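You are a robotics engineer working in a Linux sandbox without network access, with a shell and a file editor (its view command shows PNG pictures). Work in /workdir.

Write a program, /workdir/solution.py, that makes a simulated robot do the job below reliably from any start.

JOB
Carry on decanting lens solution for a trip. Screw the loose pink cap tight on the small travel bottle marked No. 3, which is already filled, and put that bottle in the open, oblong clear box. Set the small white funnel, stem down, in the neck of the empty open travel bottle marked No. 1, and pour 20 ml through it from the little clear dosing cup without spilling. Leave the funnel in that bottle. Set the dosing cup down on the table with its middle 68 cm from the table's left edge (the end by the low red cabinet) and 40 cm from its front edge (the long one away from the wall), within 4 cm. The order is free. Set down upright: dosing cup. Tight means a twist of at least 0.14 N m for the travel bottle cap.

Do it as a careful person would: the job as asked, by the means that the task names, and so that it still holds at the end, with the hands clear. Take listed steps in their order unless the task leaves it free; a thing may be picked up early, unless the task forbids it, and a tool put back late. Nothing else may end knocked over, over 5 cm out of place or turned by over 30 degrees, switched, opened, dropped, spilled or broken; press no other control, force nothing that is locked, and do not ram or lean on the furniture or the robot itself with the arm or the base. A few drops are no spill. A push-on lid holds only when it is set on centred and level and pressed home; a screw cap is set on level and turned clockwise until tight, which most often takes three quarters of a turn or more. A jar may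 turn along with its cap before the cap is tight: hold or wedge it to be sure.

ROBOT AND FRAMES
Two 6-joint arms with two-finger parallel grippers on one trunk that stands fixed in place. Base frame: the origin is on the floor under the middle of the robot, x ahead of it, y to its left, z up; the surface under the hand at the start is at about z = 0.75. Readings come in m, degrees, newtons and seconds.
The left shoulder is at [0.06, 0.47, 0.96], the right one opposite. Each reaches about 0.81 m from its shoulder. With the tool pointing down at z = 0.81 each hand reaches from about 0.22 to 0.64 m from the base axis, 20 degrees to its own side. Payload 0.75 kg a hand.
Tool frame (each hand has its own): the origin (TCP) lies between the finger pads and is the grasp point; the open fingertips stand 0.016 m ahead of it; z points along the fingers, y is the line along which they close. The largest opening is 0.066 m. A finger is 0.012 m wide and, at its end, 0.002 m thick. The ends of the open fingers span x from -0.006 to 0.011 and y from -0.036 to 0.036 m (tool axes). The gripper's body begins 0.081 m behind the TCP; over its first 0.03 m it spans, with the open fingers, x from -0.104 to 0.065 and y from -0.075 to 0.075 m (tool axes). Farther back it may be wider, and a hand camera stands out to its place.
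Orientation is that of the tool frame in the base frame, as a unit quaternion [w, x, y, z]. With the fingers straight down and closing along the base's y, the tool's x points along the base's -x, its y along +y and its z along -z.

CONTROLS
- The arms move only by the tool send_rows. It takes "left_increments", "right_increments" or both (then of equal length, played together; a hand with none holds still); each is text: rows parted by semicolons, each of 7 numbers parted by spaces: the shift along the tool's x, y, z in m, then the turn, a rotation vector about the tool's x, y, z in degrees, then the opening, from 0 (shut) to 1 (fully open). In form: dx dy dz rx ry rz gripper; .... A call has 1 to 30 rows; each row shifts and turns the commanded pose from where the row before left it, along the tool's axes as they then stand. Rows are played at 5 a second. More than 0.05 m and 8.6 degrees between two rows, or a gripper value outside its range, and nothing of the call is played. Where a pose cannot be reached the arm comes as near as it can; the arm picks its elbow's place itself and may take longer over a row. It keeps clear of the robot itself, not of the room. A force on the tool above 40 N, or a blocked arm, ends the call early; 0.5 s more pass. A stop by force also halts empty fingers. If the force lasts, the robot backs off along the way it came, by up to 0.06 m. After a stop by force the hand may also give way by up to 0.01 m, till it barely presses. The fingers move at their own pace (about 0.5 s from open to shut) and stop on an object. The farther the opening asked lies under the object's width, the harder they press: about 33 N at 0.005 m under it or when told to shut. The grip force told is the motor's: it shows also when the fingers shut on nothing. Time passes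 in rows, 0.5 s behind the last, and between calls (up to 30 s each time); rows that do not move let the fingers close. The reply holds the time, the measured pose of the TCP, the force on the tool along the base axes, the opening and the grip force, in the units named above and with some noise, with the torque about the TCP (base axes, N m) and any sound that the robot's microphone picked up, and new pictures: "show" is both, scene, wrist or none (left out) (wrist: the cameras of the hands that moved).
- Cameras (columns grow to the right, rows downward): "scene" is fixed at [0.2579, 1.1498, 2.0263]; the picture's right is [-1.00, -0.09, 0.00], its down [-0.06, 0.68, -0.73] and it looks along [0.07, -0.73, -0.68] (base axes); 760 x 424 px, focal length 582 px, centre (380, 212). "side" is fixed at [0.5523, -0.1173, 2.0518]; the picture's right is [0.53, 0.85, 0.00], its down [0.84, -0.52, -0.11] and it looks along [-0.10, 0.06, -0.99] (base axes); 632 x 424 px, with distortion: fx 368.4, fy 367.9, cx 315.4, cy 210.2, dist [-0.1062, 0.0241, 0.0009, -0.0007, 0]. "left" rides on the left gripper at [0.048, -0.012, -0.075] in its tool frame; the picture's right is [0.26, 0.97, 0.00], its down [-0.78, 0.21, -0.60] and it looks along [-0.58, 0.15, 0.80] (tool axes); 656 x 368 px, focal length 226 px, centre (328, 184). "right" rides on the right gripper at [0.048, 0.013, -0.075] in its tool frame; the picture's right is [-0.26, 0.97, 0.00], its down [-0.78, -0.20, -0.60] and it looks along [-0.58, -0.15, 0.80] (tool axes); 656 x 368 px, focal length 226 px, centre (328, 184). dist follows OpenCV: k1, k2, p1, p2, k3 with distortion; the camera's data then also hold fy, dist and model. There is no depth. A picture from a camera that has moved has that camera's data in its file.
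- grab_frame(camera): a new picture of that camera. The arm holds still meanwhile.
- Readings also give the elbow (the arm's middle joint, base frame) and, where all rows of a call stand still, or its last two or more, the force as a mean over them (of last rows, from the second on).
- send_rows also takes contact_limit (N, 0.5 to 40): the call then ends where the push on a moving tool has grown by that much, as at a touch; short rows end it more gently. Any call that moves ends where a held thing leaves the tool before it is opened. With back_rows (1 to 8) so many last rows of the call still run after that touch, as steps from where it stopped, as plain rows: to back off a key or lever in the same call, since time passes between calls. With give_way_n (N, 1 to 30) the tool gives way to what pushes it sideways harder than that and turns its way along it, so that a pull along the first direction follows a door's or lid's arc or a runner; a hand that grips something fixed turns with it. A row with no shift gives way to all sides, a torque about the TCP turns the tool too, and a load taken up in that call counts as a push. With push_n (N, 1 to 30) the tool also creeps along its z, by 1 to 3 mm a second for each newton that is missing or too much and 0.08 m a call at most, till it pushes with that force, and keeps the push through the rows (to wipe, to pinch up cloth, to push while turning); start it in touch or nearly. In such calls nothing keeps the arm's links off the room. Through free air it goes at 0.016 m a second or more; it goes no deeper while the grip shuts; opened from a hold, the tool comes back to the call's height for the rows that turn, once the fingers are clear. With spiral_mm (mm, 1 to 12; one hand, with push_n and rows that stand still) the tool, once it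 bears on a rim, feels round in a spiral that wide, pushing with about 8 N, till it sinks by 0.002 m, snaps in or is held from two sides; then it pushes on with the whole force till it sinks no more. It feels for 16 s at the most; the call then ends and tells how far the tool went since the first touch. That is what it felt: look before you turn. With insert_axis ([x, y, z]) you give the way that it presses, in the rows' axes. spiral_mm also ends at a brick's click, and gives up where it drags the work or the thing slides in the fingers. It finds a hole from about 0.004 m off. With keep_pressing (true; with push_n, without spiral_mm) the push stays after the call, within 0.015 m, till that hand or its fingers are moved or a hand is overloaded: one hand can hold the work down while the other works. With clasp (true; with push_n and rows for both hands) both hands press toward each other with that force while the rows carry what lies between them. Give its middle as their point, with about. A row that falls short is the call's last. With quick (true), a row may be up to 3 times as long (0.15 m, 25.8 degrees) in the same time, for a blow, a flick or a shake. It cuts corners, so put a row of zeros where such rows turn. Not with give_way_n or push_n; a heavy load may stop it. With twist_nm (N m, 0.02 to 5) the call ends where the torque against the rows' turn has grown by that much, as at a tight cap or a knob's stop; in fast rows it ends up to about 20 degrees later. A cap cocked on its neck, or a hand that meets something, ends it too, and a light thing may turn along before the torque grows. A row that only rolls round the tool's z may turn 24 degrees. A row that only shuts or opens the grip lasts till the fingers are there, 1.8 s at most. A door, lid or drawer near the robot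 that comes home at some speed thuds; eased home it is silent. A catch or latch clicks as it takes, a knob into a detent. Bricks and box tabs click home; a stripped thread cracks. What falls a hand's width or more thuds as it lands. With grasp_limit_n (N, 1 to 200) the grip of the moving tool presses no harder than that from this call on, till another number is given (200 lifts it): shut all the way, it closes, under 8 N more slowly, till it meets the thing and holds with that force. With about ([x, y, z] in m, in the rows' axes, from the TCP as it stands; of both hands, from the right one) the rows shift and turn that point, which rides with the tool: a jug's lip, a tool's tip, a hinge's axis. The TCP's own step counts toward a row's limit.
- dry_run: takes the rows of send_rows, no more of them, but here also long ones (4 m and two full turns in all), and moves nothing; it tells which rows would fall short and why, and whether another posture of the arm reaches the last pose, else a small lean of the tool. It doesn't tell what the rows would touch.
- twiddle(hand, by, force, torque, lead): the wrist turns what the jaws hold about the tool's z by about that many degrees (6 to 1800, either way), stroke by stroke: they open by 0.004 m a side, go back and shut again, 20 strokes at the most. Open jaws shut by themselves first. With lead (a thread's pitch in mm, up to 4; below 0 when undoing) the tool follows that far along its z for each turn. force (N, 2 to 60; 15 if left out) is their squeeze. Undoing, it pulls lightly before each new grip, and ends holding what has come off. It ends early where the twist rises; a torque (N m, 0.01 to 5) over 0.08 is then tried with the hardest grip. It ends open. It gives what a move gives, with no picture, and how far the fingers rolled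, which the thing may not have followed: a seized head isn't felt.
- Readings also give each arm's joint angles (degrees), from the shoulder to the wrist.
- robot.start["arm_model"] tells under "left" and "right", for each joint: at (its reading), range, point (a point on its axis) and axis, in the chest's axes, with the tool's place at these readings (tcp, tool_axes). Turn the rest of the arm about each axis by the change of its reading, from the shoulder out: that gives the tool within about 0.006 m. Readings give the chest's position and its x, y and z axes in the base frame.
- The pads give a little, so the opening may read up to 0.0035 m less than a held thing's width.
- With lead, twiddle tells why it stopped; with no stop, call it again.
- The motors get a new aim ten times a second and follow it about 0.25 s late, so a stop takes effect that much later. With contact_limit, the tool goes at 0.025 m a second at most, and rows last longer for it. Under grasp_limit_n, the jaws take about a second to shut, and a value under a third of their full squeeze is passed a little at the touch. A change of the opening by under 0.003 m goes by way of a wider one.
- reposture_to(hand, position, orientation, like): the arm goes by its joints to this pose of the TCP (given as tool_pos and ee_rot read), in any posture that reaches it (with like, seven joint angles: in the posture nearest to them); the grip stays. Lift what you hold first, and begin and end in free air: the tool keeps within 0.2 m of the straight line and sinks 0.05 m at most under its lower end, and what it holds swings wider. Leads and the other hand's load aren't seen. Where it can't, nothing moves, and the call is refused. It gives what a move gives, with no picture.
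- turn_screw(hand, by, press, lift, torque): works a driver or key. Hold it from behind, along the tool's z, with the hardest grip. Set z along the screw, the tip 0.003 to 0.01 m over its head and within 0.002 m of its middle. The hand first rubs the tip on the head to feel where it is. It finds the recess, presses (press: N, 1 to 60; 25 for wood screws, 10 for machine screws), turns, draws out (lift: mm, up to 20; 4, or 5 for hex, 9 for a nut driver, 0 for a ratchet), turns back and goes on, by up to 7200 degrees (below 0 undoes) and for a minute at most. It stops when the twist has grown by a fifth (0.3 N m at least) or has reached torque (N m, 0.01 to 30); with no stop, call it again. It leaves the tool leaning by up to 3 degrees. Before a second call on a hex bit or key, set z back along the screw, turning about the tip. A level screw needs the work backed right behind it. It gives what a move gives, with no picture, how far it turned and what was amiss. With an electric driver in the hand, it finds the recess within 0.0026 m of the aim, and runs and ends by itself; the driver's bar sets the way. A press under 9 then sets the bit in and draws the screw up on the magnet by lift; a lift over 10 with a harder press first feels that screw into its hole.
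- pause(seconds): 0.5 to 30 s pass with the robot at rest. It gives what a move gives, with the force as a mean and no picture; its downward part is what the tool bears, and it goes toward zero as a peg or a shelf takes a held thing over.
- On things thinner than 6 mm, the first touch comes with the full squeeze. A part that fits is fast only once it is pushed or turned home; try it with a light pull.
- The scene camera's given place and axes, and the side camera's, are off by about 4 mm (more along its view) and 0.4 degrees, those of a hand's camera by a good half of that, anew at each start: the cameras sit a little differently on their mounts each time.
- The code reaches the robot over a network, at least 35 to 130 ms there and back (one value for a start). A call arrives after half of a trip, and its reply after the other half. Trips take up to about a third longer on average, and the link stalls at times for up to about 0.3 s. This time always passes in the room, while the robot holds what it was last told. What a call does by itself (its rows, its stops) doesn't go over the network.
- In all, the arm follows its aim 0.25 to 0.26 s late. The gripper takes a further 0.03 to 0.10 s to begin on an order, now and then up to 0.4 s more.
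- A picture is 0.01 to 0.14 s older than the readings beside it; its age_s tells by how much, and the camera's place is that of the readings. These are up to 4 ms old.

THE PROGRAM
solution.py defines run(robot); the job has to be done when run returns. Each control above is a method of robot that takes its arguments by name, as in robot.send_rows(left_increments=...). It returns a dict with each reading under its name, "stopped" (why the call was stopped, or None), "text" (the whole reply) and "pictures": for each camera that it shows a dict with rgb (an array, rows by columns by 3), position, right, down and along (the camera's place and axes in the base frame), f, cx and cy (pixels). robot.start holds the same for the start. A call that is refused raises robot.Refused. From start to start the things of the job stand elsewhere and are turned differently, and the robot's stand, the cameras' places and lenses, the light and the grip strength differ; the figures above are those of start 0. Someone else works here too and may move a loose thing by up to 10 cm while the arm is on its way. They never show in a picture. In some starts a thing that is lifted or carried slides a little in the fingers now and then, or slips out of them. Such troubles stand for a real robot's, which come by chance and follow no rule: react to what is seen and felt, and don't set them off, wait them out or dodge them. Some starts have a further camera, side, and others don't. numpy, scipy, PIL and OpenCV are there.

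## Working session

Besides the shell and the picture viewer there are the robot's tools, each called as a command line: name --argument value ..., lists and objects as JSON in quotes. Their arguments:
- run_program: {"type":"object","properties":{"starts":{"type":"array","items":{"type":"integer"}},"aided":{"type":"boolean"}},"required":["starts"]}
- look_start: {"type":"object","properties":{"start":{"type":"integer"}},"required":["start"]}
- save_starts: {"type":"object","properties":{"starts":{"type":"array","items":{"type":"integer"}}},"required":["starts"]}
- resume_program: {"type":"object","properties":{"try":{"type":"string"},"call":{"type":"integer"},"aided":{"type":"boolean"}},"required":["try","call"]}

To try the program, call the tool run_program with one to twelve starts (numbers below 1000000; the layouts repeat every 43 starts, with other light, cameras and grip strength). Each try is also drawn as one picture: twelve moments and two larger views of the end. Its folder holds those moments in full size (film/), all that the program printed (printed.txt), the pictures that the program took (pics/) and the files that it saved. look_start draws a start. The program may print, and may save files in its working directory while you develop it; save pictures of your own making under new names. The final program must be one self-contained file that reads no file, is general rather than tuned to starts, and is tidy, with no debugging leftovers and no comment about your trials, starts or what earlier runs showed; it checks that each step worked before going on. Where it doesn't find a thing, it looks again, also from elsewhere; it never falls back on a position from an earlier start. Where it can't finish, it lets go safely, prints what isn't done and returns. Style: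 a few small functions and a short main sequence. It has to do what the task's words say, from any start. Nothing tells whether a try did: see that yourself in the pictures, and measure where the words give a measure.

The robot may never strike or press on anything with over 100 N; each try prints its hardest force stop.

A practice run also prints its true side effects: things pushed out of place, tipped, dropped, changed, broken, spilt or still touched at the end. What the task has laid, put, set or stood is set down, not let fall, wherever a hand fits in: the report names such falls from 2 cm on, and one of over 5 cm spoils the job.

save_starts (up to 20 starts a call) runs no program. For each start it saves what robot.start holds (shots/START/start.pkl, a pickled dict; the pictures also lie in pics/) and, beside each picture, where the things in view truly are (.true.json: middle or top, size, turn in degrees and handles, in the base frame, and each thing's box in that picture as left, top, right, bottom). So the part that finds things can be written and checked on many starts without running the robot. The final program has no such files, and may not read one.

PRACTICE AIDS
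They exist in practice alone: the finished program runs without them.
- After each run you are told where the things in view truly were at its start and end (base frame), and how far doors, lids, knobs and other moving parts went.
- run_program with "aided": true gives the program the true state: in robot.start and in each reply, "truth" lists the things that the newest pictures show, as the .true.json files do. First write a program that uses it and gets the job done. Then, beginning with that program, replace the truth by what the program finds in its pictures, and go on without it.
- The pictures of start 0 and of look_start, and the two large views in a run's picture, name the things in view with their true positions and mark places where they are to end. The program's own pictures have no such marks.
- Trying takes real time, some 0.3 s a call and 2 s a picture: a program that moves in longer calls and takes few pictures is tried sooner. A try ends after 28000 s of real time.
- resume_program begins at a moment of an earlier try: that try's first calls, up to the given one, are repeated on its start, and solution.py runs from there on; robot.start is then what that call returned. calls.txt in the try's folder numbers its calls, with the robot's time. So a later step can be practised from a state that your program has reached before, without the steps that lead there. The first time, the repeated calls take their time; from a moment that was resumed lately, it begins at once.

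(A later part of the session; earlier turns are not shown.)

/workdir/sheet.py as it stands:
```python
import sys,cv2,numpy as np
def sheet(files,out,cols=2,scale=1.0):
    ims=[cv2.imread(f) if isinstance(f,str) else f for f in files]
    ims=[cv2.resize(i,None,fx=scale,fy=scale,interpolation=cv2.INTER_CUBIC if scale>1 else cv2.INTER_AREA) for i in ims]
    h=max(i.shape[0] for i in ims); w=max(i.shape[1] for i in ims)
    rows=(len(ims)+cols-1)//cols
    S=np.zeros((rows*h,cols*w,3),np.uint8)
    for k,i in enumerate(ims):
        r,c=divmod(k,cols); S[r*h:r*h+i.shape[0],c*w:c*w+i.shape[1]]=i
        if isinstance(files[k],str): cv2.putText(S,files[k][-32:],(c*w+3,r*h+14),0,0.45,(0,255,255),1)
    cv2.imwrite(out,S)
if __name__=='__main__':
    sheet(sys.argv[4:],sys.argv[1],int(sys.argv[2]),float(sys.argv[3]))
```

```bash
cd /workdir; cat src/f_handling.py src/g_job.py
```

```text
# ---------------------------------------------------------------- handling

APPROACH = 0.07  # the last stretch to a thing, along the fingers
STILL = np.zeros(6)

Grip = namedtuple("Grip", "arm up roll")


def grips(arms, tilts):
    """Ways to hold a thing: leaning outward by one of some tilts, or straight down at any roll."""
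    return [Grip(arm, leaning(tilt), roll) for tilt in tilts for arm in arms
            for roll in ((None,) if tilt else (0, -40, 40, -80, 80, -120, 120))]


def sideways_grips(arms, tilts):
    """Ways to hold a thing with the hand leaning to the left or the right."""
    return [Grip(arm, leaning(tilt), roll) for roll in (-45, 45, -80, 80, -115, 115) for tilt in tilts for arm in arms]


def aligned_grips(arms, thing, height, turns):
    """Ways to take a fallen thing across its axis, with the camera's side toward its foot unless the hand is rolled.

    Each turn is a lean toward its top, a lean to its side and a roll.
    """
    heading = about_z(np.degrees(np.arctan2(thing.axis[1], thing.axis[0])))
    for (lean, side, roll), arm in product(turns, arms):
        axes = heading @ Rotation.from_euler("XYZ", [side, 180 + lean, roll], degrees=True).as_matrix()
        posture = arm.posture(thing.at(height) - HAND * axes[:, 2], -UP, -HAND * UP, 0)
        if posture is not None:
            forearm = arm.chain((posture + arm.offsets) * [1, 1, 1, 0, 0, 0]).axes
            twist, _, spin = Rotation.from_matrix(forearm.T @ axes).as_euler("ZYZ", degrees=True)
            if abs(twist) < 75:
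                yield Grip(arm, axes[2], np.clip(spin - arm.offsets[5], -170, 170))


def held(arm):
    return Grip(arm, arm.load.up, arm.roll)


def reachable(world, grip, place, opening, *but, short=0.0):
    """Whether a hand has the reach and the room to come to a place, from above and along its fingers."""
    arm, up, roll = grip
    above = on_table(place, SAFE + 0.025 + min(place[2] - TABLE, 0.06))
    stations = [(above, 0)] + [(place, back) for back in np.linspace(short, APPROACH, 3)]
    return all(world.room(arm, arm.posture(place, up, back * UP, roll), opening, *but) > 0.005 for place, back in stations)


def workable(world, grip, thing, foot, *but):
    """Whether a hand can take a standing thing from a place or put it there."""
    return reachable(world, grip, foot + thing.waist * UP, thing.opening, thing, *but)


def first_workable(world, choice, thing, foot, *but):
    return next((grip for grip in choice if workable(world, grip, thing, foot, *but)), None)


def free_spot(world, thing, near, usable):
    """The nearest bare spot of the table that is usable, even if it is missed by a little."""
    bare = cv2.erode(world.bare.astype(np.uint8), np.ones((19, 19)), borderValue=0) > 0
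    spots = GRID[::5, ::5][(bare & (world.gap(GRID, thing) > thing.width / 2 + 0.03))[::5, ::5]]
    for spot in sorted(spots, key=lambda spot: apart(spot, near)):
        if all(usable(spot + about_z(turn) @ [0.01, 0, 0]) for turn in (0, 90, 180, 270)):
            return spot
    raise NoRoom(f"there is no room for {thing.name}")


def close_in(world, grip, thing, height, opening, short=0.002):
    """Bring the open fingers round a thing at some height of it, with the TCP a little short of its axis."""
    arm, up, roll = grip
    world.confirm(arm, thing, look_at(world, arm, thing.at(thing.height / 2), 25))
    arm.travel(thing.at(height), up, APPROACH * UP, roll)
    world.confirm(arm, thing, arm.view())
    arm.grip(opening)
    arm.move(thing.at(height), 0.03 * UP, speed=0.06)
    arm.move(thing.at(height), short * UP, speed=0.04, within=0.0015)


def pick(world, grip, thing):
    arm = grip.arm
    close_in(world, grip, thing, thing.waist, thing.opening)
    tool, level = arm.pose(), np.array([1, 0, 1])  # the closing fingers centre the thing
    arm.load, thing.foot = Load(thing, tool.local(thing.foot) * level, unit(thing.axis @ tool.axes * level)), None
    for force in (7, thing.force):
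        arm.grip(0, force)
    arm.rise()
    check_load(arm)


def release(arm, opening):
    """Open the fingers and draw them back the way they came."""
    arm.grip(opening)
    arm.load = None
    arm.move(arm.pose().origin, APPROACH * UP, speed=0.06)
    arm.grip(0.066)


def set_down(world, arm, foot):
    world.use(arm).travel(foot + 0.025 * UP, arm.load.up, arm.load.foot, arm.roll)
    check_load(arm)
    for height, speed in ((0.008, 0.05), (-0.002, 0.025)):
        arm.carry(foot + height * UP, speed=speed)
    arm.load.thing.stand(foot)
    release(arm, arm.load.thing.opening)


def put_aside(world, arm, usable=lambda spot: True):
    """Stand the load on the usable spot that is nearest to where it came from."""
    thing = arm.load.thing
    spot = free_spot(world, thing, thing.mark.xy, lambda spot: workable(world, held(arm), thing, spot) and usable(spot))
    set_down(world, arm, spot)
    world.confirm(arm, thing, look_at(world, arm, thing.at(0.025)))


def shift(world, thing, usable):
    """Move a thing to the nearest usable spot, unless it stands on one."""
    world.need(thing)
    for arm in world.arms:
        if arm.load and (arm.load.thing is thing or not usable(thing.foot)):
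            put_aside(world, arm, usable if arm.load.thing is thing else lambda spot: True)
    if not usable(thing.foot):
        arms = world.nearest_arms(thing.foot)
        choice = [grip for grip in grips(arms, (25, 15, 35, 0, 45)) + sideways_grips(arms, (25,))
                  if workable(world, grip, thing, thing.foot)]
        spot = free_spot(world, thing, thing.foot, lambda spot: usable(spot) and first_workable(world, choice, thing, spot))
        grip = first_workable(world, choice, thing, spot)
        pick(world, grip, thing)
        set_down(world, grip.arm, spot)
        world.confirm(grip.arm, thing, grip.arm.view())


def fetch_by_stem(world, funnel):
    """Lift the fallen funnel by its stem, and lay it down where a hand has room to right it."""
    height, opening, short = 0.016, 0.024, 0.011  # the fingertips just reach round the stem
    turns = product((0, -15, 12, -28), (0, 15, -15, 25, -25), (0, 180))
    grip = next((grip for grip in aligned_grips(world.nearest_arms(funnel.foot), funnel, height, turns)
                 if reachable(world, grip, funnel.at(height), opening, funnel, short=short)), None)
    if not grip:
        raise NoRoom(f"there is no way to grip {funnel.name}")
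    arm = grip.arm
    spot = free_spot(world, funnel, funnel.foot, lambda spot: (
        spot[0] > STAND[0] + 0.17 and apart(spot, arm.shoulder) < 0.43 and world.gap(spot, funnel) > 0.1
        and reachable(world, grip, spot + 0.02 * UP, opening, funnel)))
    close_in(world, grip, funnel, height, opening, short)
    arm.grip(0, 10)
    funnel.foot = None
    arm.travel(on_table(spot, arm.pose().origin[2] - TABLE), grip.up, roll=grip.roll)
    release(arm, opening)
    recognise(world, arm, spot, [funnel], funnel.fallen)


def righting_grip(world, thing):
    """A grip on a fallen thing with which it stands upright once the hand leans outward."""
    world.need(thing)
    choice = aligned_grips(world.nearest_arms(thing.foot), thing, thing.waist, product((40, 33, 20, 10, 0), [0], [0]))
    return next((grip for grip in choice if reachable(world, grip, thing.at(thing.waist), thing.opening, thing)), None)


def pick_fallen(world, thing):
    if thing is world.funnel and not righting_grip(world, thing):
        fetch_by_stem(world, thing)
    grip = righting_grip(world, thing)
    if not grip:
        raise NoRoom(f"there is no way to right {thing.name}")
    pick(world, grip, thing)
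    grip.arm.go(grip.arm.perch, grip.arm.load.up, -HAND * UP, speed=0.12)


def take(world, thing, choice, serves=lambda grip: True):
    """Get a thing into a hand, with one of a choice of grips that serves for what comes next."""
    for arm in world.arms:
        if arm.load and arm.load.thing is not thing:
            put_aside(world, arm)
    if thing.foot is not None and thing.tilt:
        pick_fallen(world, thing)
    flattest = max(angle(grip.up, -UP) for grip in choice)
    for arm in world.arms:
        if arm.load and angle(arm.load.up, -UP) < flattest + 6 and serves(held(arm)):
            return arm
    choice = list(filter(serves, choice))
    shift(world, thing, lambda spot: first_workable(world, choice, thing, spot))
    grip = first_workable(world, choice, thing, thing.foot)
    if not grip:
        raise NoRoom(f"there is no way to grip {thing.name}")
    pick(world, grip, thing)
    return grip.arm


def hover(world, arm, target, height):
    """Bring the load over a target, and see just where both are."""
    world.use(arm).carry(target.at(height), speed=0.12, within=0.005)
    world.confirm(arm, target, check_load(arm))
# ---------------------------------------------------------------- the job

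TIGHT = 0.21  # N m on the wrist's reading, which has the joint's friction in it
CUP_GOAL = np.array([0.40, -0.68])  # from the table's front left corner
POUR_TILTS = (55, 50, 45)
DOSE = 20  # ml, which is less than the cup holds
DOSE_TIP, TIP_PER_ML = 70, 2  # how far the cup is tipped for the dose, and how much farther for each ml more


def screw_cap_on(world):
    arm, bottle = world.left, world.full
    shift(world, bottle, lambda spot: workable(world, Grip(arm, -UP, 0), world.capped, spot, bottle))
    take(world, world.cap, grips([arm], [0]), lambda grip: grip.arm is arm)
    arm.travel(bottle.at(0.15), arm.load.up, arm.load.foot, roll=-160)
    for height in (0.15, 0.115):
        hover(world, arm, bottle, height)
    arm.home_in(bottle.at(bottle.height))
    arm.rows([STILL] * 8, push_n=5)
    if arm.load_foot()[2] < TABLE + 0.074:
        arm.rows([[0, 0, 0, 0, 0, 15]] * 21, push_n=6)
    for lift in (0.02, SAFE - 0.02):
        arm.move(arm.pose().origin + lift * UP, speed=0.05 + lift / 2)
    if locate(arm.view(), BOTTLE, bottle.foot, span=0.006).score > FAIR_FIT:
        raise Trouble("the cap did not take hold of the bottle")
    bottle.foot, arm.load = None, Load(world.capped, arm.load.foot - 0.063 * arm.load.up, arm.load.up)
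    world.join(world.cap, bottle, world.capped)


def twist_home(arm):
    """Turn the hand on till the torque shows that the cap is tight."""
    torque = 0
    for _ in range(3):
        stop = arm.rows([[0, 0, 0, 0, 0, 3.5]] * 28, twist_nm=max(TIGHT - torque, 0.05))["stopped"] or ""
        torque = max(arm.read("moment")[2], 0)
        feel_load(arm)
        if "torque" in stop or torque > TIGHT:
            return
    raise Trouble("the cap did not come tight")


def tighten_cap(world):
    """The right hand holds the bottle in the air while the left one turns the cap."""
    left, right = world.arms
    take(world, world.capped, grips([left], [0]), lambda grip: grip.arm is left)
    world.use(left).travel(np.array([0.33, 0.12, 1.0]), -UP, roll=-140)
    check_load(left)
    body = left.pose().place(left.load.foot + 0.026 * left.load.up)
    right.go(body, leaning(90), 0.12 * UP)
    try:
        for back, speed in ((0.06, 0.1), (-0.002, 0.05)):
            right.move(body, back * UP, speed=speed, within=0.003)
        right.grip(0, 200)
        if abs(right.gap - world.capped.width) > 0.007:
            raise Trouble("the right hand has no good hold of the bottle")
        twist_home(left)
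    finally:
        right.forget_aim()
        right.grip(0.066)
        right.move(right.pose().origin, 0.12 * UP, speed=0.1)
        right.park()


def pack_bottle(world):
    def spot_for(grip):
        spots = (on_table(world.box, 0.002) + along * about_z(world.box[2])[:, 0] for along in (0, -0.03, 0.03))
        return next((spot for spot in spots if workable(world, grip, bottle, spot, "box")), None)

    bottle, box = world.capped, world.box
    world.need(bottle)
    arm = take(world, bottle, grips(world.nearest_arms(box), (25, 35, 15, 45, 0, 50, 55)), lambda grip: spot_for(grip) is not None)
    if not sees_box(world, arm, box) or apart(box, world.box) > 0.03:
        raise Trouble("the box is not where it should be")
    spot = spot_for(held(arm))
    if spot is None:
        raise NoRoom("the box is out of reach")
    set_down(world, arm, spot)
    view = arm.view()
    if sample(view.pink, view.project(bottle.at(0.078) + np.mgrid[-1:1:5j, -1:1:5j, 0:1].T * 0.01)).mean() < 0.3:
        raise Trouble("the bottle is not in the box")
    world.things.remove(bottle)


def lookout(grip, bottle):
    """The place for the cup from which the hand's camera has the whole bottle in view."""
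    return bottle.at(SAFE) + 0.005 * (angle(grip.up, -UP) - 25) * unit((grip.arm.shoulder - bottle.foot) * [1, 1, 0])


def pours(world, grip):
    """Whether a grip on the cup serves for pouring, which needs a wrist that is not quite straight."""
    arm, up, roll = grip
    bottle, waist = world.funnelled, world.cup.waist * UP
    return (roll is None and angle(up, -UP) > 40 and workable(world, grip, world.cup, bottle.at(SAFE), bottle)
            and abs(arm.posture(bottle.at(SAFE) + waist, up)[4]) > 4
            and world.room(arm, arm.posture(lookout(grip, bottle) + waist, up, -0.015 * UP), 0.035) > 0)


def free_cup(world):
    """Move the cup if the bottle, with the funnel in it, would keep the pouring hand from it."""
    world.need(world.cup, world.empty)
    later = copy(world)
    later.join(world.funnel, world.empty, world.funnelled)
    choice = [grip for grip in grips(world.nearest_arms(world.cup.foot), POUR_TILTS) if pours(later, grip)]
    shift(world, world.cup, lambda spot: first_workable(later, choice, world.cup, spot))


def seat_funnel(world):
    """The stem has hardly any play in the neck, so it is set on gently, and anew if it meets the rim."""
    funnel, bottle = world.funnel, world.empty
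    world.need(funnel, bottle)
    arms = world.nearest_arms(bottle.foot)
    arm = take(world, funnel, grips(arms, (25, 32, 18)) + sideways_grips(arms, (25,)) + grips(arms, (12.5,)),
               lambda grip: workable(world, grip, funnel, bottle.at(0.052), bottle))
    hover(world, arm, bottle, SAFE)
    for aside in (0, -0.001, 0.001, 0, -0.002, 0.002):
        hover(world, arm, bottle, 0.1)
        arm.home_in(bottle.at(0.078) + aside * unit(arm.pose().axes[:, 0] * [1, 1, 0]))
        check_load(arm)
        if arm.load_foot()[2] < bottle.at(0.0755)[2]:
            break
    else:
        raise Trouble("the funnel's stem does not find the neck")
    for height in (0.062, 0.053):
        arm.nudge(arm.turns_to(bottle.at(height)))
    world.join(funnel, bottle, world.funnelled)
    release(arm, funnel.opening)
    world.confirm(arm, world.funnelled, arm.view())


def tipped(load, tip):
    """With the cup tipped by rolling the hand: the vertical, and the place for the funnel's mouth, in tool axes.

    That place is a little behind the lip, because a slow stream clings to the cup's wall.
    """
    steep = load.up[2] ** 2
    up = about_z(np.degrees(np.arccos(np.clip((np.cos(np.radians(tip)) - steep) / (1 - steep), -1, 1)))) @ load.up
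    downhill, ahead = (v / max(np.linalg.norm(v), 0.3) for v in (load.up * (up @ load.up) - up, load.up - up * (up @ load.up)))
    lip = load.foot + CUP[-1, 1] * load.up + CUP[-1, 0] * downhill
    return up, lip - 0.005 * ahead - np.interp(tip, [0, 20, 35, 55, 80], [0.06, 0.05, 0.035, 0.026, 0.02]) * up


def tip_cup(arm, mouth, most):
    """Tip the cup over the funnel's mouth, let it run out that far, and right it."""
    for tip in (0, 12, 21, *np.linspace(33, most, 4)):
        feel_load(arm)
        arm.go(mouth, *tipped(arm.load, tip), speed=0.04 if tip else 0.1, within=0.003 if tip < 30 else np.inf)
    arm.rows([STILL] * 15)
    for tip in (55, 28, 0):
        arm.go(mouth + 0.008 * UP, *tipped(arm.load, tip), speed=0.1)


def read_dose(world, arm):
    """Look at the bottle past the cup: where it stands, and how many ml are in it."""
    bottle = world.funnelled
    world.use(arm).travel(lookout(held(arm), bottle), arm.load.up, arm.load.foot)
    view = check_load(arm)
    world.confirm(arm, bottle, view)
    return liquid_level(view, locate(view, bottle.shape, bottle.foot, span=0.006)) * ML_PER_M


def pour(world):
    cup, bottle = world.cup, world.funnelled
    world.need(cup, bottle)
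    arm = take(world, cup, grips(world.nearest_arms(cup.foot) if cup.foot is not None else world.arms, POUR_TILTS),
               lambda grip: pours(world, grip))
    tip, dose = DOSE_TIP, read_dose(world, arm)
    while dose < DOSE + 0.4 and tip < 90:
        tip_cup(arm, bottle.at(bottle.height), tip)
        dose = read_dose(world, arm)
        tip += TIP_PER_ML * np.clip(DOSE + 1 - dose, 1, 4)
    if dose < DOSE - 1:
        raise Trouble(f"only {dose:.0f} ml can be seen in the bottle")


def park_cup(world):
    cup, middle = world.cup, on_table(world.corner + CUP_GOAL)
    goal = max([middle] + [middle + about_z(turn) @ [0.012, 0, 0] for turn in range(0, 360, 45)],
               key=lambda spot: min(world.gap(spot, cup), 0.1))
    if cup.foot is None or apart(cup.foot, goal) > 0.012:
        arm = take(world, cup, grips(world.nearest_arms(goal), (35, 25, 45, 15, 0, 50, 55)),
                   lambda grip: workable(world, grip, cup, goal))
        set_down(world, arm, goal)
        world.confirm(arm, cup, arm.view())


def clear_hands(world):
    for arm in world.arms:
        if arm.load:
            put_aside(world, arm)
    for arm in world.arms:
        arm.park()


def attempt(world, step):
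    """Whether a step worked within a few tries, with a fresh look at everything before each new one."""
    world.least_bend = ELBOW_BENT
    for again in range(4):
        try:
            if again:
                regroup(world)
            step(world)
            return True
        except (Trouble, world.robot.Refused) as trouble:
            print(f"{step.__name__}: {trouble}")
            world.least_bend -= 7 if isinstance(trouble, NoRoom) else 3
    return False


def run(robot):
    world = World(robot)
    ready = attempt(world, take_stock)
    for part, steps in (("capping and packing bottle No. 3", (screw_cap_on, tighten_cap, pack_bottle)),
                        ("pouring into bottle No. 1", (free_cup, seat_funnel, pour)),
                        ("setting the dosing cup in its place", (park_cup,))):
        if not (ready and all(attempt(world, step) for step in steps)):
            print(f"Not done: {part}")
    if not attempt(world, clear_hands):
        print("Not done: clearing the hands")
```

```bash
cd /workdir; cat src/c_vision.py
```

```text
# ---------------------------------------------------------------- pictures

EDGE_BLOOM = 0.4  # pixels by which blur widens a bright thing
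FINGERTIPS = np.array([[0.0083, -0.0335, 0.016], [0.0080, 0.0335, 0.016]])  # their inner corners

Fit = namedtuple("Fit", "foot axis score")


class View:
    """A picture with its camera and the maps that outlines are fitted to."""

    def __init__(self, picture, camera=None):
        self.picture, self.camera = picture, camera or given_camera(picture)
        self.focal = np.array([picture["f"], picture.get("fy", picture["f"])])
        self.centre = np.array([picture["cx"], picture["cy"]]) - 0.5
        self.dist = picture.get("dist", (0, 0))
        rgb = picture["rgb"].astype(np.float32)
        red, green, blue = cv2.split(cv2.GaussianBlur(rgb, (0, 0), 1.2))
        self.wood = (blue < 0.45 * red) & (green < 0.75 * red) & (green > 0.4 * red) & (red > 35)
        level = np.percentile(red[self.wood], 70) if self.wood.sum() > 500 else 150
        self.rgb = rgb * np.float32(150 / level)
        pink = (blue > 0.95 * green) & (green < 0.8 * red) & (blue > 0.5 * red) & (red - green > 0.05 * level)
        self.pink = pink.astype(np.float32)
        dark = ((red - blue < 0.12 * level) & (red < 0.42 * level) & ~pink).astype(np.uint8)
        dark = cv2.dilate(cv2.morphologyEx(dark, cv2.MORPH_OPEN, np.ones((7, 7))), np.ones((7, 7)))
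        self.free = np.pad(1 - dark[2:-2, 2:-2], 2).astype(np.float32)  # not hidden by the robot
        self.grey = np.clip((np.minimum(blue, green - 0.2 * red) / (red + 1) - 0.36) / 0.12, -1, 1) * self.free
        self.shade_with(self.rgb[..., 2])

    def shade_with(self, shade):
        """Choose the map in which things are brighter than the wood."""
        self.shade = cv2.GaussianBlur(shade, (0, 0), 0.6)
        slope = np.dstack(np.gradient(np.log(cv2.GaussianBlur(self.shade, (0, 0), 0.7) + 15))[::-1])
        self.slope = slope * (self.free / np.sqrt((slope ** 2).sum(2) + 0.05 ** 2))[..., None]
        return self

    def pinkness(self):
        """This view for the pink cap, which has little blue in it when the hand shades it."""
        return copy(self).shade_with(np.maximum(2 * (self.rgb[..., 2] - self.rgb[..., 1]) + 150, 0))

    def stretch(self, x):
        r2 = (x * x).sum(-1, keepdims=True)
        return 1 + self.dist[0] * r2 + self.dist[1] * r2 * r2

    def project(self, places):
        x = self.camera.local(places)
        x = x[..., :2] / np.maximum(x[..., 2:], 1e-3)
        return x * self.stretch(x) * self.focal + self.centre

    def ray(self, pixels):
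        seen = x = (np.asarray(pixels) - self.centre) / self.focal
        for _ in range(5):
            x = seen / self.stretch(x)
        return unit(np.concatenate([x, np.ones_like(x[..., :1])], -1) @ self.camera.axes.T)

    def at_height(self, pixels, z):
        rays = self.ray(pixels)
        return self.camera.origin + rays * (z - self.camera.origin[2]) / rays[..., 2:]

    def hide(self, shape, foot, axis):
        """Leave out what lies behind a round thing."""
        turns = np.linspace(0, 2 * np.pi, 24)
        rings = [standing(foot, axis).place(np.c_[np.cos(turns), np.sin(turns), np.ones(24)] * [r + 0.001, r + 0.001, z])
                 for r, z in shape]
        for pair in zip(rings, rings[1:]):
            cv2.fillConvexPoly(self.free, cv2.convexHull(self.project(np.vstack(pair)).astype(np.int32)), 0)
        self.slope, self.grey = self.slope * self.free[..., None], self.grey * self.free


def sample(image, pixels):
    return map_coordinates(image, np.moveaxis(pixels, -1, 0)[::-1], order=1, mode="nearest")


def silhouette(shape, eye):
    """Points and outward normals of a round shape's outline as seen from an eye, in its own axes."""
    sides = np.diff(shape, axis=0)
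    slants = np.r_[-np.pi / 2, np.arctan2(-sides[:, 0], sides[:, 1]), np.pi / 2]
    parts, around = [], np.linspace(0, 2 * np.pi, 72, endpoint=False)
    for (r, z), low, high in zip(shape, slants, slants[1:]):
        slant = np.arctan((r - eye[0] * np.cos(around) - eye[1] * np.sin(around)) / (eye[2] - z + 1e-9))
        parts.append(np.stack(np.broadcast_arrays(r, z, around, slant), 1)[(low <= slant) & (slant <= high)])
    for corner, side, slant in zip(shape, sides, slants[1:]):
        count = 1 + int(np.linalg.norm(side) / 0.0015)
        r, z = (corner + side * (np.arange(count)[:, None] + 0.5) / count).T
        cosine = (r + np.tan(slant) * (z - eye[2])) / (np.hypot(*eye[:2]) + 1e-9)
        for sign in (1, -1):
            turn = np.arctan2(eye[1], eye[0]) + sign * np.arccos(np.clip(cosine, -1, 1))
            parts.append(np.stack(np.broadcast_arrays(r, z, turn, slant), 1)[np.abs(cosine) < 1])
    r, z, turn, slant = np.vstack(parts).T
    points = np.c_[r * np.cos(turn), r * np.sin(turn), z]
    normals = np.c_[np.cos(slant) * np.cos(turn), np.cos(slant) * np.sin(turn), np.sin(slant)]
    levels = np.r_[shape[:, 1], np.linspace(0, shape[-1, 1], 30)]
    along = (levels - eye[2]) / (points[:, 2:] - eye[2] + 1e-9)
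    passing = np.hypot(*(eye[i] + along * (points[:, i:i + 1] - eye[i]) for i in (0, 1)))
    outer = (passing - np.interp(levels, shape[:, 1], shape[:, 0])).min(1) > -2e-4
    return points[outer], normals[outer]


def outline(view, shape, foot, axis):
    """The outline of a thing in a view: places, pixels and the pixels' outward normals."""
    body = standing(foot, axis)
    points, normals = silhouette(shape, body.local(view.camera.origin))
    places = body.place(points)
    pixels = view.project(places)
    keep = np.unique(np.round(pixels / 1.5), axis=0, return_index=True)[1]
    return places[keep], pixels[keep], unit((normals @ body.axes.T @ view.camera.axes)[keep, :2])


def slide(view, shape, foot, axis, span):
    """Shift an outline across the view, at three distances, to where the edges suit it best."""
    fits = []
    sight = foot + axis * shape[:, 1].mean() - view.camera.origin
    for scale in (0.94, 1.0, 1.06):
        tried = foot + sight * (scale - 1)
        _, pixels, normals = outline(view, shape, tried, axis)
        pixel_size = scale * max(sight @ view.camera.axes[:, 2], 0.03) / view.focal[0]
        reach = 1 + int(span / pixel_size)
        inside = np.all((pixels > -reach) & (pixels < np.add(view.shade.shape[::-1], reach - 1)), axis=1)
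        slope = np.pad(view.slope, ((2 * reach,) * 2, (2 * reach,) * 2, (0, 0)))
        votes = np.zeros((2 * reach + 1,) * 2)
        for (u, v), normal in zip(np.round(pixels[inside]).astype(int) + reach, normals[inside]):
            votes -= slope[v:v + 2 * reach + 1, u:u + 2 * reach + 1] @ normal
        shift = np.array(np.unravel_index(votes.argmax(), votes.shape)[::-1]) - reach
        fits.append(Fit(tried + view.camera.axes[:, :2] @ shift * pixel_size, axis, votes.max() / len(pixels)))
    return max(fits, key=lambda fit: fit.score)


def nearest_edges(view, pixels, normals, reach):
    """How far outward of each outline pixel the edge lies, and how clear it is (0 to 1)."""
    steps = np.arange(-reach - 2, reach + 2.01, 0.25)
    shade = sample(view.shade, pixels[:, None] + steps[:, None] * normals[:, None])
    fall, steps = shade[:, :-6] - shade[:, 6:], steps[3:-3]
    clear = np.tanh(fall / (shade[:, 6:] + 15) / 0.6) * np.exp(-0.5 * (steps / reach) ** 2)
    clear *= (fall >= np.roll(fall, 1, 1)) & (fall >= np.roll(fall, -1, 1))
    return steps[clear.argmax(1)] - EDGE_BLOOM, np.clip(clear.max(1), 0, 1) * sample(view.free, pixels)


def snap(view, shape, foot, axis, lean):
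    """Draw an outline onto the nearest edges; its axis may change by about `lean` degrees."""
    turned = np.zeros(3)
    stiffness = 2 / np.r_[[0.02] * 3, [np.radians(lean)] * 3]
    for reach in (4, 3, 2, 2, 1.5, 1.5):
        places, pixels, normals = outline(view, shape, foot, axis)
        gaps, clear = nearest_edges(view, pixels, normals, reach)
        middle = foot + axis * shape[:, 1].mean()
        nudges = [*np.eye(3), *(np.cross(e, places - middle) for e in np.eye(3))]
        slopes = np.array([((view.project(places + 1e-5 * n) - pixels) * normals).sum(1) for n in nudges]).T / 1e-5
        change = np.zeros(6)
        for _ in range(5):
            weights = np.sqrt(clear / (1 + ((gaps - slopes @ change) / (0.3 * reach)) ** 2))
            change = np.linalg.lstsq(np.vstack([slopes * weights[:, None], np.diag(stiffness)]),
                                     np.r_[gaps * weights, stiffness * np.r_[ORIGIN, -turned]], rcond=None)[0]
        turned += change[3:]
        axis = Rotation.from_rotvec(change[3:]).apply(axis)
        foot = middle + change[:3] - axis * shape[:, 1].mean()
    seen = max(sample(view.free, pixels).sum(), 0.5 * len(pixels))
    return Fit(foot, axis, (clear * np.exp(-0.5 * (gaps - slopes @ change) ** 2)).sum() / seen)


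def locate(view, shape, foot, axis=UP, span=0.02, lean=2.0):
    """Fit a thing that is within about `span` of where it is expected."""
    for width in (span, 0.004):
        foot = slide(view, shape, foot, axis, width).foot
    return snap(view, shape, foot, axis, lean)


def score_spots(view, shape, spots):
    """How well a standing shape suits the edges at each of many spots, and how much of it is in view."""
    scores, seen = np.zeros((2, len(spots)))
    toward = (view.camera.origin - spots) @ [1, 1j, 0]
    rings = np.round(np.abs(toward) / 0.05)
    maps = np.dstack([view.slope, view.free])
    for ring in np.unique(rings):
        these = rings == ring
        points, normals = silhouette(shape, np.array([0.05 * ring, 0, view.camera.origin[2] - TABLE]))
        keep = np.unique(np.round(points / 0.004), axis=0, return_index=True)[1]
        turn = np.exp(1j * np.angle(toward[these]))[:, None]
        points, normals = (np.stack(np.broadcast_arrays((turn * (v @ [1, 1j, 0])).real, (turn * (v @ [1, 1j, 0])).imag,
                                                        v[:, 2]), -1) for v in (points[keep], normals[keep]))
        pixels = view.project(spots[these, None] + points).astype(np.float32)
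        found = cv2.remap(maps, pixels, None, cv2.INTER_LINEAR)
        scores[these] = -(found[..., :2] * unit(normals @ view.camera.axes[:, :2])).sum(2).mean(1)
        seen[these] = found[..., 2].mean(1)
    return scores, seen


def wall(view, fit, heights, radius):
    """Places on the side of a fitted thing that faces the camera, a row for each height."""
    across, turns = unit(np.cross(fit.axis, view.camera.origin - fit.foot)), np.linspace(-0.8, 0.8, 21)[:, None]
    around = np.cos(turns) * np.cross(across, fit.axis) + np.sin(turns) * across
    return fit.foot + np.multiply.outer(heights, fit.axis)[:, None] + radius * around


def foot_colour(view, colour, shape, fit):
    """The median of a colour map over the lowest part of a fitted thing."""
    return np.median(sample(colour, view.project(wall(view, fit, np.linspace(0.004, 0.012, 5), 0.9 * shape[0, 0]))))


def top_colour(view, colour, shape, fit):
    return sample(colour, view.project([fit.foot + shape[-1, 1] * fit.axis]))[0]


def is_filled(view, fit):
    """The wood shows through an empty bottle's foot, but not through a filled one's."""
    return foot_colour(view, view.grey, BOTTLE, fit) > -0.4


def liquid_level(view, fit):
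    """How high a fitted bottle is filled: the surface is greyer than the wood beyond its far edge."""
    if foot_colour(view, view.grey, BOTTLE, fit) < 0.4:
        return 0.0
    heights = np.arange(0.008, 0.034, 0.0002)
    grey = sample(view.rgb[..., 2] / (view.rgb[..., 0] + 1), view.project(wall(view, fit, heights, -0.0155)))
    return heights[5 + np.tanh((grey[:-10] - grey[10:]) / 0.25).mean(1).argmax()]


def box_score(view, box):
    """How grey it is within the outline of the box (x, y, yaw), and how little so around it."""
    ring = np.c_[np.cos(np.arange(40) * np.pi / 20), np.sin(np.arange(40) * np.pi / 20), np.ones(40)]
    ring = np.sign(ring) * np.abs(ring) ** 0.35
    corners = Pose(on_table(box), about_z(box[2])).place(np.vstack([ring * BOX_RIM, ring * BOX_FLOOR]))
    hull = cv2.convexHull(view.project(corners).astype(np.float32))[:, 0]
    hull = np.vstack([hull, hull[0]])
    way = np.r_[0, np.cumsum(np.linalg.norm(np.diff(hull, axis=0), axis=1))]
    edge = np.transpose([np.interp(np.linspace(0, way[-1], 80), way, column) for column in hull.T])
    inner, outer = (sample(view.grey, edge.mean(0) + np.multiply.outer(sizes, edge - edge.mean(0))).mean()
                    for sizes in ([0.6, 0.8, 0.9, 0.96], [1.04, 1.1, 1.2]))
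    return (inner - outer) / 2


def fit_box(view, xy):
    """The x, y and yaw of the box near a place, and the score of that fit."""
    shifts = np.mgrid[-0.04:0.04:5j, -0.04:0.04:5j, 0:160:9j].reshape(3, -1).T
    guess = max(shifts + [*xy[:2], 0], key=lambda box: box_score(view, box))
    best = minimize(lambda box: -box_score(view, box), guess, method="Nelder-Mead",
                    options=dict(initial_simplex=guess + np.vstack([ORIGIN, np.diag([0.01, 0.01, 10])]), maxfev=120))
    return best.x, -best.fun


def wood_end(view, lines):
    """The place where the wood ends on lines that lead off the table side by side, or None."""
    pixels = view.project(lines)
    seen = sample(view.free, pixels)
    wood = (2 * sample(view.wood.astype(np.float32), pixels) - 1) * seen
    end = np.cumsum(wood.sum(0)).argmax()
    before, after = wood[:, max(end - 8, 0):end + 1].mean(1), wood[:, end:end + 9].mean(1)
    return lines[0, end] if 8 <= end < lines.shape[1] - 8 and np.mean(before - after > 1.2) > 0.3 else None


def fingertip_pixels(pictures, side):
    """The inner corners of the open fingertips: they stay dark while the background changes."""
    red = np.max([picture["rgb"][..., 0] for picture in pictures], axis=0).astype(np.float32)
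    red = red if side == "left" else red[:, ::-1]
    corners = []
    for corner, outward in (((234, 96), (1, -1)), ((382, 134), (-0.3, -1))):
        patch = cv2.resize(red[corner[1]:corner[1] + 40, corner[0]:corner[0] + 40], None, fx=4, fy=4)
        dark = np.argwhere(patch < np.percentile(patch, [4, 60]).mean())[:, ::-1] / 4 - 0.375 + corner
        corners.append(dark[np.argmax(dark @ outward)])
    return np.array(corners) if side == "left" else np.array(corners)[::-1] * [-1, 1] + [red.shape[1] - 1, 0]


def seat_camera(arm, pictures):
    """Shift a hand's camera to where it sees the open fingertips in their true place."""
    rays = View(pictures[0], arm.camera).ray(fingertip_pixels(pictures, arm.side))
    tips = FINGERTIPS if arm.side == "left" else FINGERTIPS[::-1] * [1, -1, 1]
    across = np.eye(3) - rays[:, :, None] * rays[:, None]
    shift = np.linalg.solve(across.sum(0) + 0.03 * np.eye(3), np.einsum("nij,nj->i", across, tips - arm.camera.origin))
    if np.linalg.norm(shift) < 0.006:
        arm.camera = Pose(arm.camera.origin + shift, arm.camera.axes)
```

```bash
cd /workdir; cat exp/e19.py; cat exp/hooks.py | head -120; cat t49.py; ls runs 2>/dev/null | tail -8; ls | head -100
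```

```text
def run(robot):
    w=revive(robot,snap_of(robot)); arm=[a for a in w.arms if a.load][0]; bottle=w.empty; out=[]
    for aside,side in [(a,0) for a in (1,0,2,1,0,2,1,0,1,1)]:
        try:
            hover(w,arm,bottle,0.1); x=unit(arm.pose().axes[:,0]*[1,1,0]); was=bottle.foot; n=len(LOG)
            arm.home_in(bottle.at(0.078)+1e-3*(aside*x+side*np.cross(UP,x))); check_load(arm); d=arm.load_foot()-bottle.foot
            out.append('%d,%d:%s z%.0f r%.1f n%d'%(aside,side,'IN' if d[2]<0.0755 else '--',d[2]*1e3,d@x*1e3,len(LOG)-n))
        except Trouble as e: out.append(str(e)); break
    print(' | '.join(out))
KEY={'the pink cap':'cap','bottle No. 3':'b3','bottle No. 1':'b1','the funnel':'funnel','the dosing cup':'cup','the capped bottle':'b3','the bottle with the funnel':'b1'}
NOTES=[]
def note(*a): NOTES.append(f"[{len(LOG)-1} t{STATE.get('t',0):.0f}] "+' '.join(str(x) for x in a)); open('dev.txt','w').write('\n'.join(NOTES)+'\n')
def true_named(name,near):
    L=[t for t in STATE.get('list',[]) if t['name']==name and 'centre' in t]
    return min(L,key=lambda t:apart(t['centre'],near)) if L else None
def true_of(thing,near): return true_named(NAMES[KEY[thing.name]][0],near)
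def im(v): return np.round(mm(v)).astype(int)
_sees=World.sees
def sees(s,arm,thing,view,**k):
    old=thing.foot; STATE['scores']=[]; ok=_sees(s,arm,thing,view,**k); t=true_of(thing,thing.foot)
    if STATE.get('step')!='take_stock': note('  sees',arm.side[0],KEY[thing.name],ok,STATE['scores'],'moved',mm(thing.foot-old),'err',t and (im(thing.foot-t['centre'])[:2],t['tilt']))
    return ok
World.sees=sees
_sees_box=sees_box
def sees_box(w,arm,place):
    ok=_sees_box(w,arm,place); t=true_named('travel box',place)
    note('  box',arm.side[0],ok,ok and t and (im(w.box[:2]-t['centre'][:2]),round((w.box[2]-t['yaw'])%180))); return ok
_is_filled=is_filled
def is_filled(view,fit):
    note('  filled?',round(float(foot_colour(view,view.grey,BOTTLE,fit)),2)); return _is_filled(view,fit)
_read_dose=read_dose
def read_dose(w,arm):
    d=_read_dose(w,arm); note('  dose %.1f'%d); return d
_tip_cup=tip_cup
def tip_cup(arm,mouth,most):
    note('tip_cup %.0f'%most); _tip_cup(arm,mouth,most)
def capturn(arm):
    L=[[t for t in STATE.get('list',[]) if t['name']==n and 'centre' in t and apart(t['centre'],arm.pose().origin)<0.03] for n in ('travel bottle cap','travel bottle')]
    return 'rel %.0f'%((L[0][0]['yaw']-L[1][0]['yaw'])%360) if all(L) else ''
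_check_load=check_load
def check_load(arm):
    old=arm.load; STATE['scores']=[]; n=len(STATE.get('fits',[]))
    try: return _check_load(arm)
    finally:
        new=arm.load or old; t=true_of(old.thing,arm.pose().origin); del STATE.get('fits',[])[n:]
        if arm.load: keep_fit(STATE['view'],new.thing.shape,Fit(arm.load_foot(),arm.pose().axes@new.up,max(STATE['scores'],default=0)))
        mid=new.foot+new.thing.height/2*new.up
        note('  load',arm.side[0],KEY[old.thing.name],max(STATE['scores'],default=0),'foot',mm(new.foot),'up',np.round(np.degrees(np.cross(new.up,arm.up)),1),'gap',arm.read('finger_gap'),'true tilt',t and t['tilt'],'err',t and im(arm.pose().place(mid)-t['centre']),'z',im(arm.pose().place(new.foot)[2]-TABLE),capturn(arm))
_view=Arm.view
def view_(s): STATE['view']=_view(s); return STATE['view']
Arm.view=view_
LOGAIM=[]
_nudge=Arm.nudge
def nudge(s,t):
    LOGAIM.append(s.load_foot()-STATE['goal']); _nudge(s,t)
Arm.nudge=nudge
_home=Arm.home_in
def home_in(s,foot):
    STATE['goal']=foot; n=len(LOG); _home(s,foot); note('  home',len(LOG)-n,'calls, miss',mm(s.load_foot()-foot),'aimed',mm(LOGAIM[-1]))
Arm.home_in=home_in
def traced(name,show=lambda *a,**k:''):
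    f=globals()[name]
    def g(*a,**k):
        note(name,show(*a,**k))
        if show.__code__.co_argcount==0: STATE['step']=name
        try: return f(*a,**k)
        except Trouble as e:
            if not getattr(e,'told',0): e.told=1; note('TROUBLE',e)
            raise
    g.__name__=name; globals()[name]=g
for n in ('take_stock','screw_cap_on','tighten_cap','pack_bottle','free_cup','seat_funnel','pour','park_cup','regroup'): traced(n)
traced('pick',lambda w,g,t:(KEY[t.name],g.arm.side,round(angle(g.up,-UP)),g.roll))
traced('set_down',lambda w,a,f,*r:(a.side,im(f).tolist()))
traced('find_missing',lambda w:[KEY[x.name] for x in w.missing()])
_call=Arm.call
def call(s,control,**a):
    r=_call(s,control,**a)
    if r['stopped'] or 'short' in r['text'] or 'push_n' in a or 'twist_nm' in a or 'hear' in r['text'] or 'sound' in r['text']:
        note('  call',s.side[0],[l[:110] for l in r['text'].split('\n') if 'short' in l or not l.startswith(('left','right','t:','chest'))][:3],'tcp',im(s.pose().origin),'q5',round(s.joints()[5]),'F',s.read('wrist_force'),'M',s.read('moment'),'gaps',r['left_finger_gap'],r['right_finger_gap'])
    return r
Arm.call=call
traced('pick_fallen',lambda w,t:(im(t.foot).tolist(),np.round(t.axis,2)))
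traced('fetch_by_stem',lambda w,t:'')
traced('close_in',lambda w,g,t,*a:(g.arm.side,np.round(g.up,2),g.roll and round(g.roll)))
from d2 import *
import re
def arm_at(r,side):
    a=Arm.__new__(Arm); a.side=side; a.readings=r; a.shoulder=np.array([0.06, 0.47 if side == "left" else -0.47, 0.96]); a.offsets=np.array(r['arms'][side]['offsets']); return a
for run,s in ((44,9),(47,4)):
    L=load(run,s); txt=open(f'runs/{run:03d}_start{s}/dev.txt').read()
    for m,aside in list(zip(re.finditer(r'\[(\d+) t\d+\]\s+home (\d+)',txt),(2,-1,3,0,4,1,5,2,0,3,1,4)))[:12]:
        c=int(m[1]); W=L[c-1]['world']; side=[k for k in W['arms'] if W['arms'][k]['load']][0]; ld=W['arms'][side]['load']; out=[]
        for k in (c-3,c-2,c-1,c):
            a=arm_at(L[k],side); a.load=Load(None,np.array(ld[1]),np.array(ld[2])); x=unit(a.pose().axes[:,0]*[1,1,0]); d=a.load_foot()-W['feet']['empty'][0]
            sl=a.chain(a.joints()+a.offsets+[0,.1,0,0,0,0]).place(ld[1])-a.load_foot(); p=d+sl*(0.079-d[2])/sl[2]
            out.append('z%.1f r%.1f s%.1f'%(d[2]*1e3,p@x*1e3-aside,p@np.cross(UP,x)*1e3))
        dq=arm_at(L[c],side).joints()-arm_at(L[c-1],side).joints()
        print(run,m[2],' | '.join(out),np.round(dq,2))
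043_start15
044_start9
045_start17
046_start16
047_start4
048_start9
049_start17
050_start4
build.py
cal.py
cal2.py
crops.py
d2.py
dev.py
ed.py
exp
lay.py
layouts.pkl
levels.pkl
levels2.pkl
lying.pkl
maps.pkl
moves.py
o.jpg
obs2.pkl
pics
plot.py
prof.py
px.sh
q1.py
q2.py
q3.py
q4.py
runs
sheet.py
shots
sight18.pkl
solution.py
src
src_bak7
src_v0
src_v1
start0
state.py
summ.py
t1.py
t10.py
t11.py
t12.py
t13.py
t14.py
t15.py
t16.py
t17.py
t18.py
t19.py
t2.py
t20.py
t21.py
t22.py
t23.py
t24.py
t25.py
t26.py
t27.py
t28.py
t29.py
t3.py
t30.py
t31.py
t32.py
t33.py
t34.py
t35.py
t36.py
t37.py
t38.py
t39.py
t4.py
t40.py
t41.py
t42.py
t43.py
t44.py
t45.py
t46.py
t47.py
t48.py
t49.py
t5.py
t50.py
t6.py
t7.py
t8.py
t9.py
tips.py
tplan.py
tr.sh
v
wood.py
```

```bash
cd /workdir; cat d2.py | head -40; cat exp/devwrap.py | head -60; cat runs/050_start4/dev.txt | cut -c1-220 | head -30; ls runs/050_start4
```

```text
import pickle,glob,json,sys
exec(''.join(open(p).read()+'\n' for p in sorted(glob.glob('/workdir/src/*.py'))))
from sheet import sheet
np.set_printoptions(precision=4,suppress=True,linewidth=170)
def mm(v): return np.round(np.asarray(v)*1e3,1)
def load(run,start='*'):
    d=glob.glob(f'/workdir/runs/{run:03d}_start{start}')[0]
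    L=pickle.load(open(d+'/log.pkl','rb'))
    for r in L:
        for c,p in r['pictures'].items(): p['rgb']=cv2.imdecode(p['rgb'],1)[...,::-1].copy()
    return L
def shot(s):
    st=pickle.load(open(f'/workdir/shots/{s}/start.pkl','rb'))
    T={}
    for c in st['pictures']:
        for t in json.load(open(f'/workdir/shots/{s}/pics/000_{c}.true.json'))['things']:
            T[(t['name'],tuple(t.get('centre',t.get('top'))))]=t
    return st,list(T.values())
def logview(r,side):
    a=Arm(None,side,r); d=r['arms'][side]; a.offsets=np.array(d['offsets']); a.camera=Pose(*map(np.array,d['camera']))
    return a,View(r['pictures'][side],a.pose().then(a.camera))
def zoom(view,centre,r,size=500):
    z=size/(2*r); M=np.array([[z,0,size/2-z*centre[0]],[0,z,size/2-z*centre[1]]])
    return cv2.warpAffine(view.picture['rgb'][...,::-1].copy(),M,(size,size),flags=cv2.INTER_CUBIC),M
def dots(im,M,px,col):
    for p in px: cv2.circle(im,tuple(np.round(M@[*p,1]).astype(int).tolist()),1,col,-1)

# ================= development only
import pickle, traceback, time
np.set_printoptions(precision=4, suppress=True, linewidth=170)
LOG=[]; STATE={'truth':{}, 'n':0}
class Logged:
    def __init__(s, robot):
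        s._r=robot; s.start=robot.start; s.Refused=robot.Refused; s._keep('start',{},robot.start)
    def _keep(s,name,args,rep):
        d={k:v for k,v in rep.items() if k!='pictures'}; d['call']=name; d['args']=args
        d['pictures']={c:{k:(v if k!='rgb' else cv2.imencode('.png',v[...,::-1])[1]) for k,v in p.items()} for c,p in (rep.get('pictures') or {}).items()}
        w=STATE.get('world')
        if w: d['arms']={a.side:dict(offsets=a.offsets.tolist(),camera=[a.camera.origin.tolist(),a.camera.axes.tolist()],aim=a.aim.tolist(),opening=a.opening) for a in w.arms}
        LOG.append(d)
        if 't' in rep: STATE['t']=rep['t']
        if rep.get('truth'): STATE['list']=rep['truth']
    def __getattr__(s,name):
        def f(**a):
            if STATE.get('world') and STATE.get('step')!='take_stock': LOG[-1]['world']=snapshot(STATE['world'])
            rep=getattr(s._r,name)(**a); s._keep(name,a,rep); return rep
        return f
def say(*a): print(f"[{len(LOG)-1} t{STATE.get('t',0):.0f}]",*a)
def mm(v): return np.round(np.asarray(v)*1e3,1)
def truth(name,i=0,lst=None):
    L=[t for t in (lst or STATE['list']) if t['name']==name]
    return L[i] if len(L)>i else None
def status(arm,tag=''):
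    p=arm.pose()
    say(tag,arm.side[0],'tcp',mm(p.origin),'lag',np.round(arm.aim-arm.joints(),1),'q',np.round(arm.joints(),0),'F',arm.read('wrist_force'),'M',arm.read('moment'),'gap',arm.read('finger_gap'),arm.read('finger_force'),arm.readings['stopped'] or '')
_locate=locate
def keep_fit(view,shape,fit):
    px=outline(view,shape,fit.foot,fit.axis)[1]; c=px.mean(0); r=int(max(40,0.75*np.ptp(px,axis=0).max())); z=300/(2*r)
    M=np.array([[z,0,150-z*c[0]],[0,z,150-z*c[1]]])
    im=cv2.warpAffine(view.picture['rgb'][...,::-1].copy(),M,(300,300),flags=cv2.INTER_CUBIC)
    for p in px: cv2.circle(im,tuple(np.round(M@[*p,1]).astype(int).tolist()),1,(0,255,0),-1)
    cv2.putText(im,f"c{len(LOG)-1} s{fit.score:.2f}",(3,14),0,0.5,(255,255,255),1)
    STATE.setdefault('fits',[]).append(im)
def locate(view,shape,foot,*a,**k):
    fit=_locate(view,shape,foot,*a,**k)
    STATE.setdefault('scores',[]).append(round(float(fit.score),2))
    if STATE.get('step')!='take_stock': keep_fit(view,shape,fit)
    return fit
def snapshot(w):
    marks={}
    def mk(m): return None if m is None else marks.setdefault(id(m),(len(marks),m.guess.tolist(),m.xy.tolist()))[0]
    names=('cap','full','empty','funnel','cup','capped','funnelled'); nm={id(getattr(w,n)):n for n in names}
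    return dict(things=[nm[id(t)] for t in w.things],feet={n:(None if getattr(w,n).foot is None else getattr(w,n).foot.tolist(),mk(getattr(w,n).mark)) for n in names},
      box=None if w.box is None else w.box.tolist(),corner=None if w.corner is None else w.corner.tolist(),bare=None if w.bare is None else cv2.imencode('.png',w.bare.astype(np.uint8))[1].tobytes(),
      sightings=[(s.arm.side,s.joints.tolist(),mk(s.mark),s.seen[0].tolist(),float(s.seen[1])) for s in w.sightings],marks=sorted(marks.values()),
      arms={a.side:dict(offsets=a.offsets.tolist(),camera=[a.camera.origin.tolist(),a.camera.axes.tolist()],aim=a.aim.tolist(),opening=a.opening,gap=a.gap,up=a.up.tolist(),roll=None if a.roll is None else float(a.roll),synced=a.synced,
         load=a.load and (nm[id(a.load.thing)],a.load.foot.tolist(),a.load.up.tolist())) for a in w.arms},cams=list(w.robot.start['pictures']))
def revive(robot,S):
    dummy=dict(position=[0,0,0],right=[1,0,0],down=[0,1,0],along=[0,0,1])
    robot.start=dict(robot.start,pictures={c:dummy for c in S['cams']}); w=World(robot); marks=[]
    for _,g,xy in S['marks']: marks.append(Mark(g)); marks[-1].xy=np.array(xy)
    for n,(f,m) in S['feet'].items(): t=getattr(w,n); t.foot=f and np.array(f); t.mark=None if m is None else marks[m]
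    w.things=[getattr(w,n) for n in S['things']]; w.box=S['box'] and np.array(S['box']); w.corner=S['corner'] and np.array(S['corner'])
    w.bare=S['bare'] and cv2.imdecode(np.frombuffer(S['bare'],np.uint8),0)>0
    w.sightings=[Sighting(getattr(w,a),np.array(q),marks[m],(np.array(p),h)) for a,q,m,p,h in S['sightings']]
    for a in w.arms:
[5 t783]   load r funnel 0.75 foot [23.3  0.8 49.4] up [ 0.  0. -0.] gap 0.0451 true tilt 1 err [2 0 0] z 98 
[5 t783]   sees r b1 True [0.58] moved [-0.2 -0.2  0.3] err (array([2, 1]), 0)
[16 t796]   home 11 calls, miss [-0.4 -0.3 -2.8] aimed [0.6 1.4 7.6]
[17 t796]   load r funnel 0.57 foot [ 3.  -1.7 55.7] up [-2.5 20.9  0.7] gap 0.0449 true tilt 18 err [ 3  3 -1] z 77 
calls.txt
dev.txt
film
film.png
fits0.jpg
log.pkl
pics
printed.txt
solution.py
```

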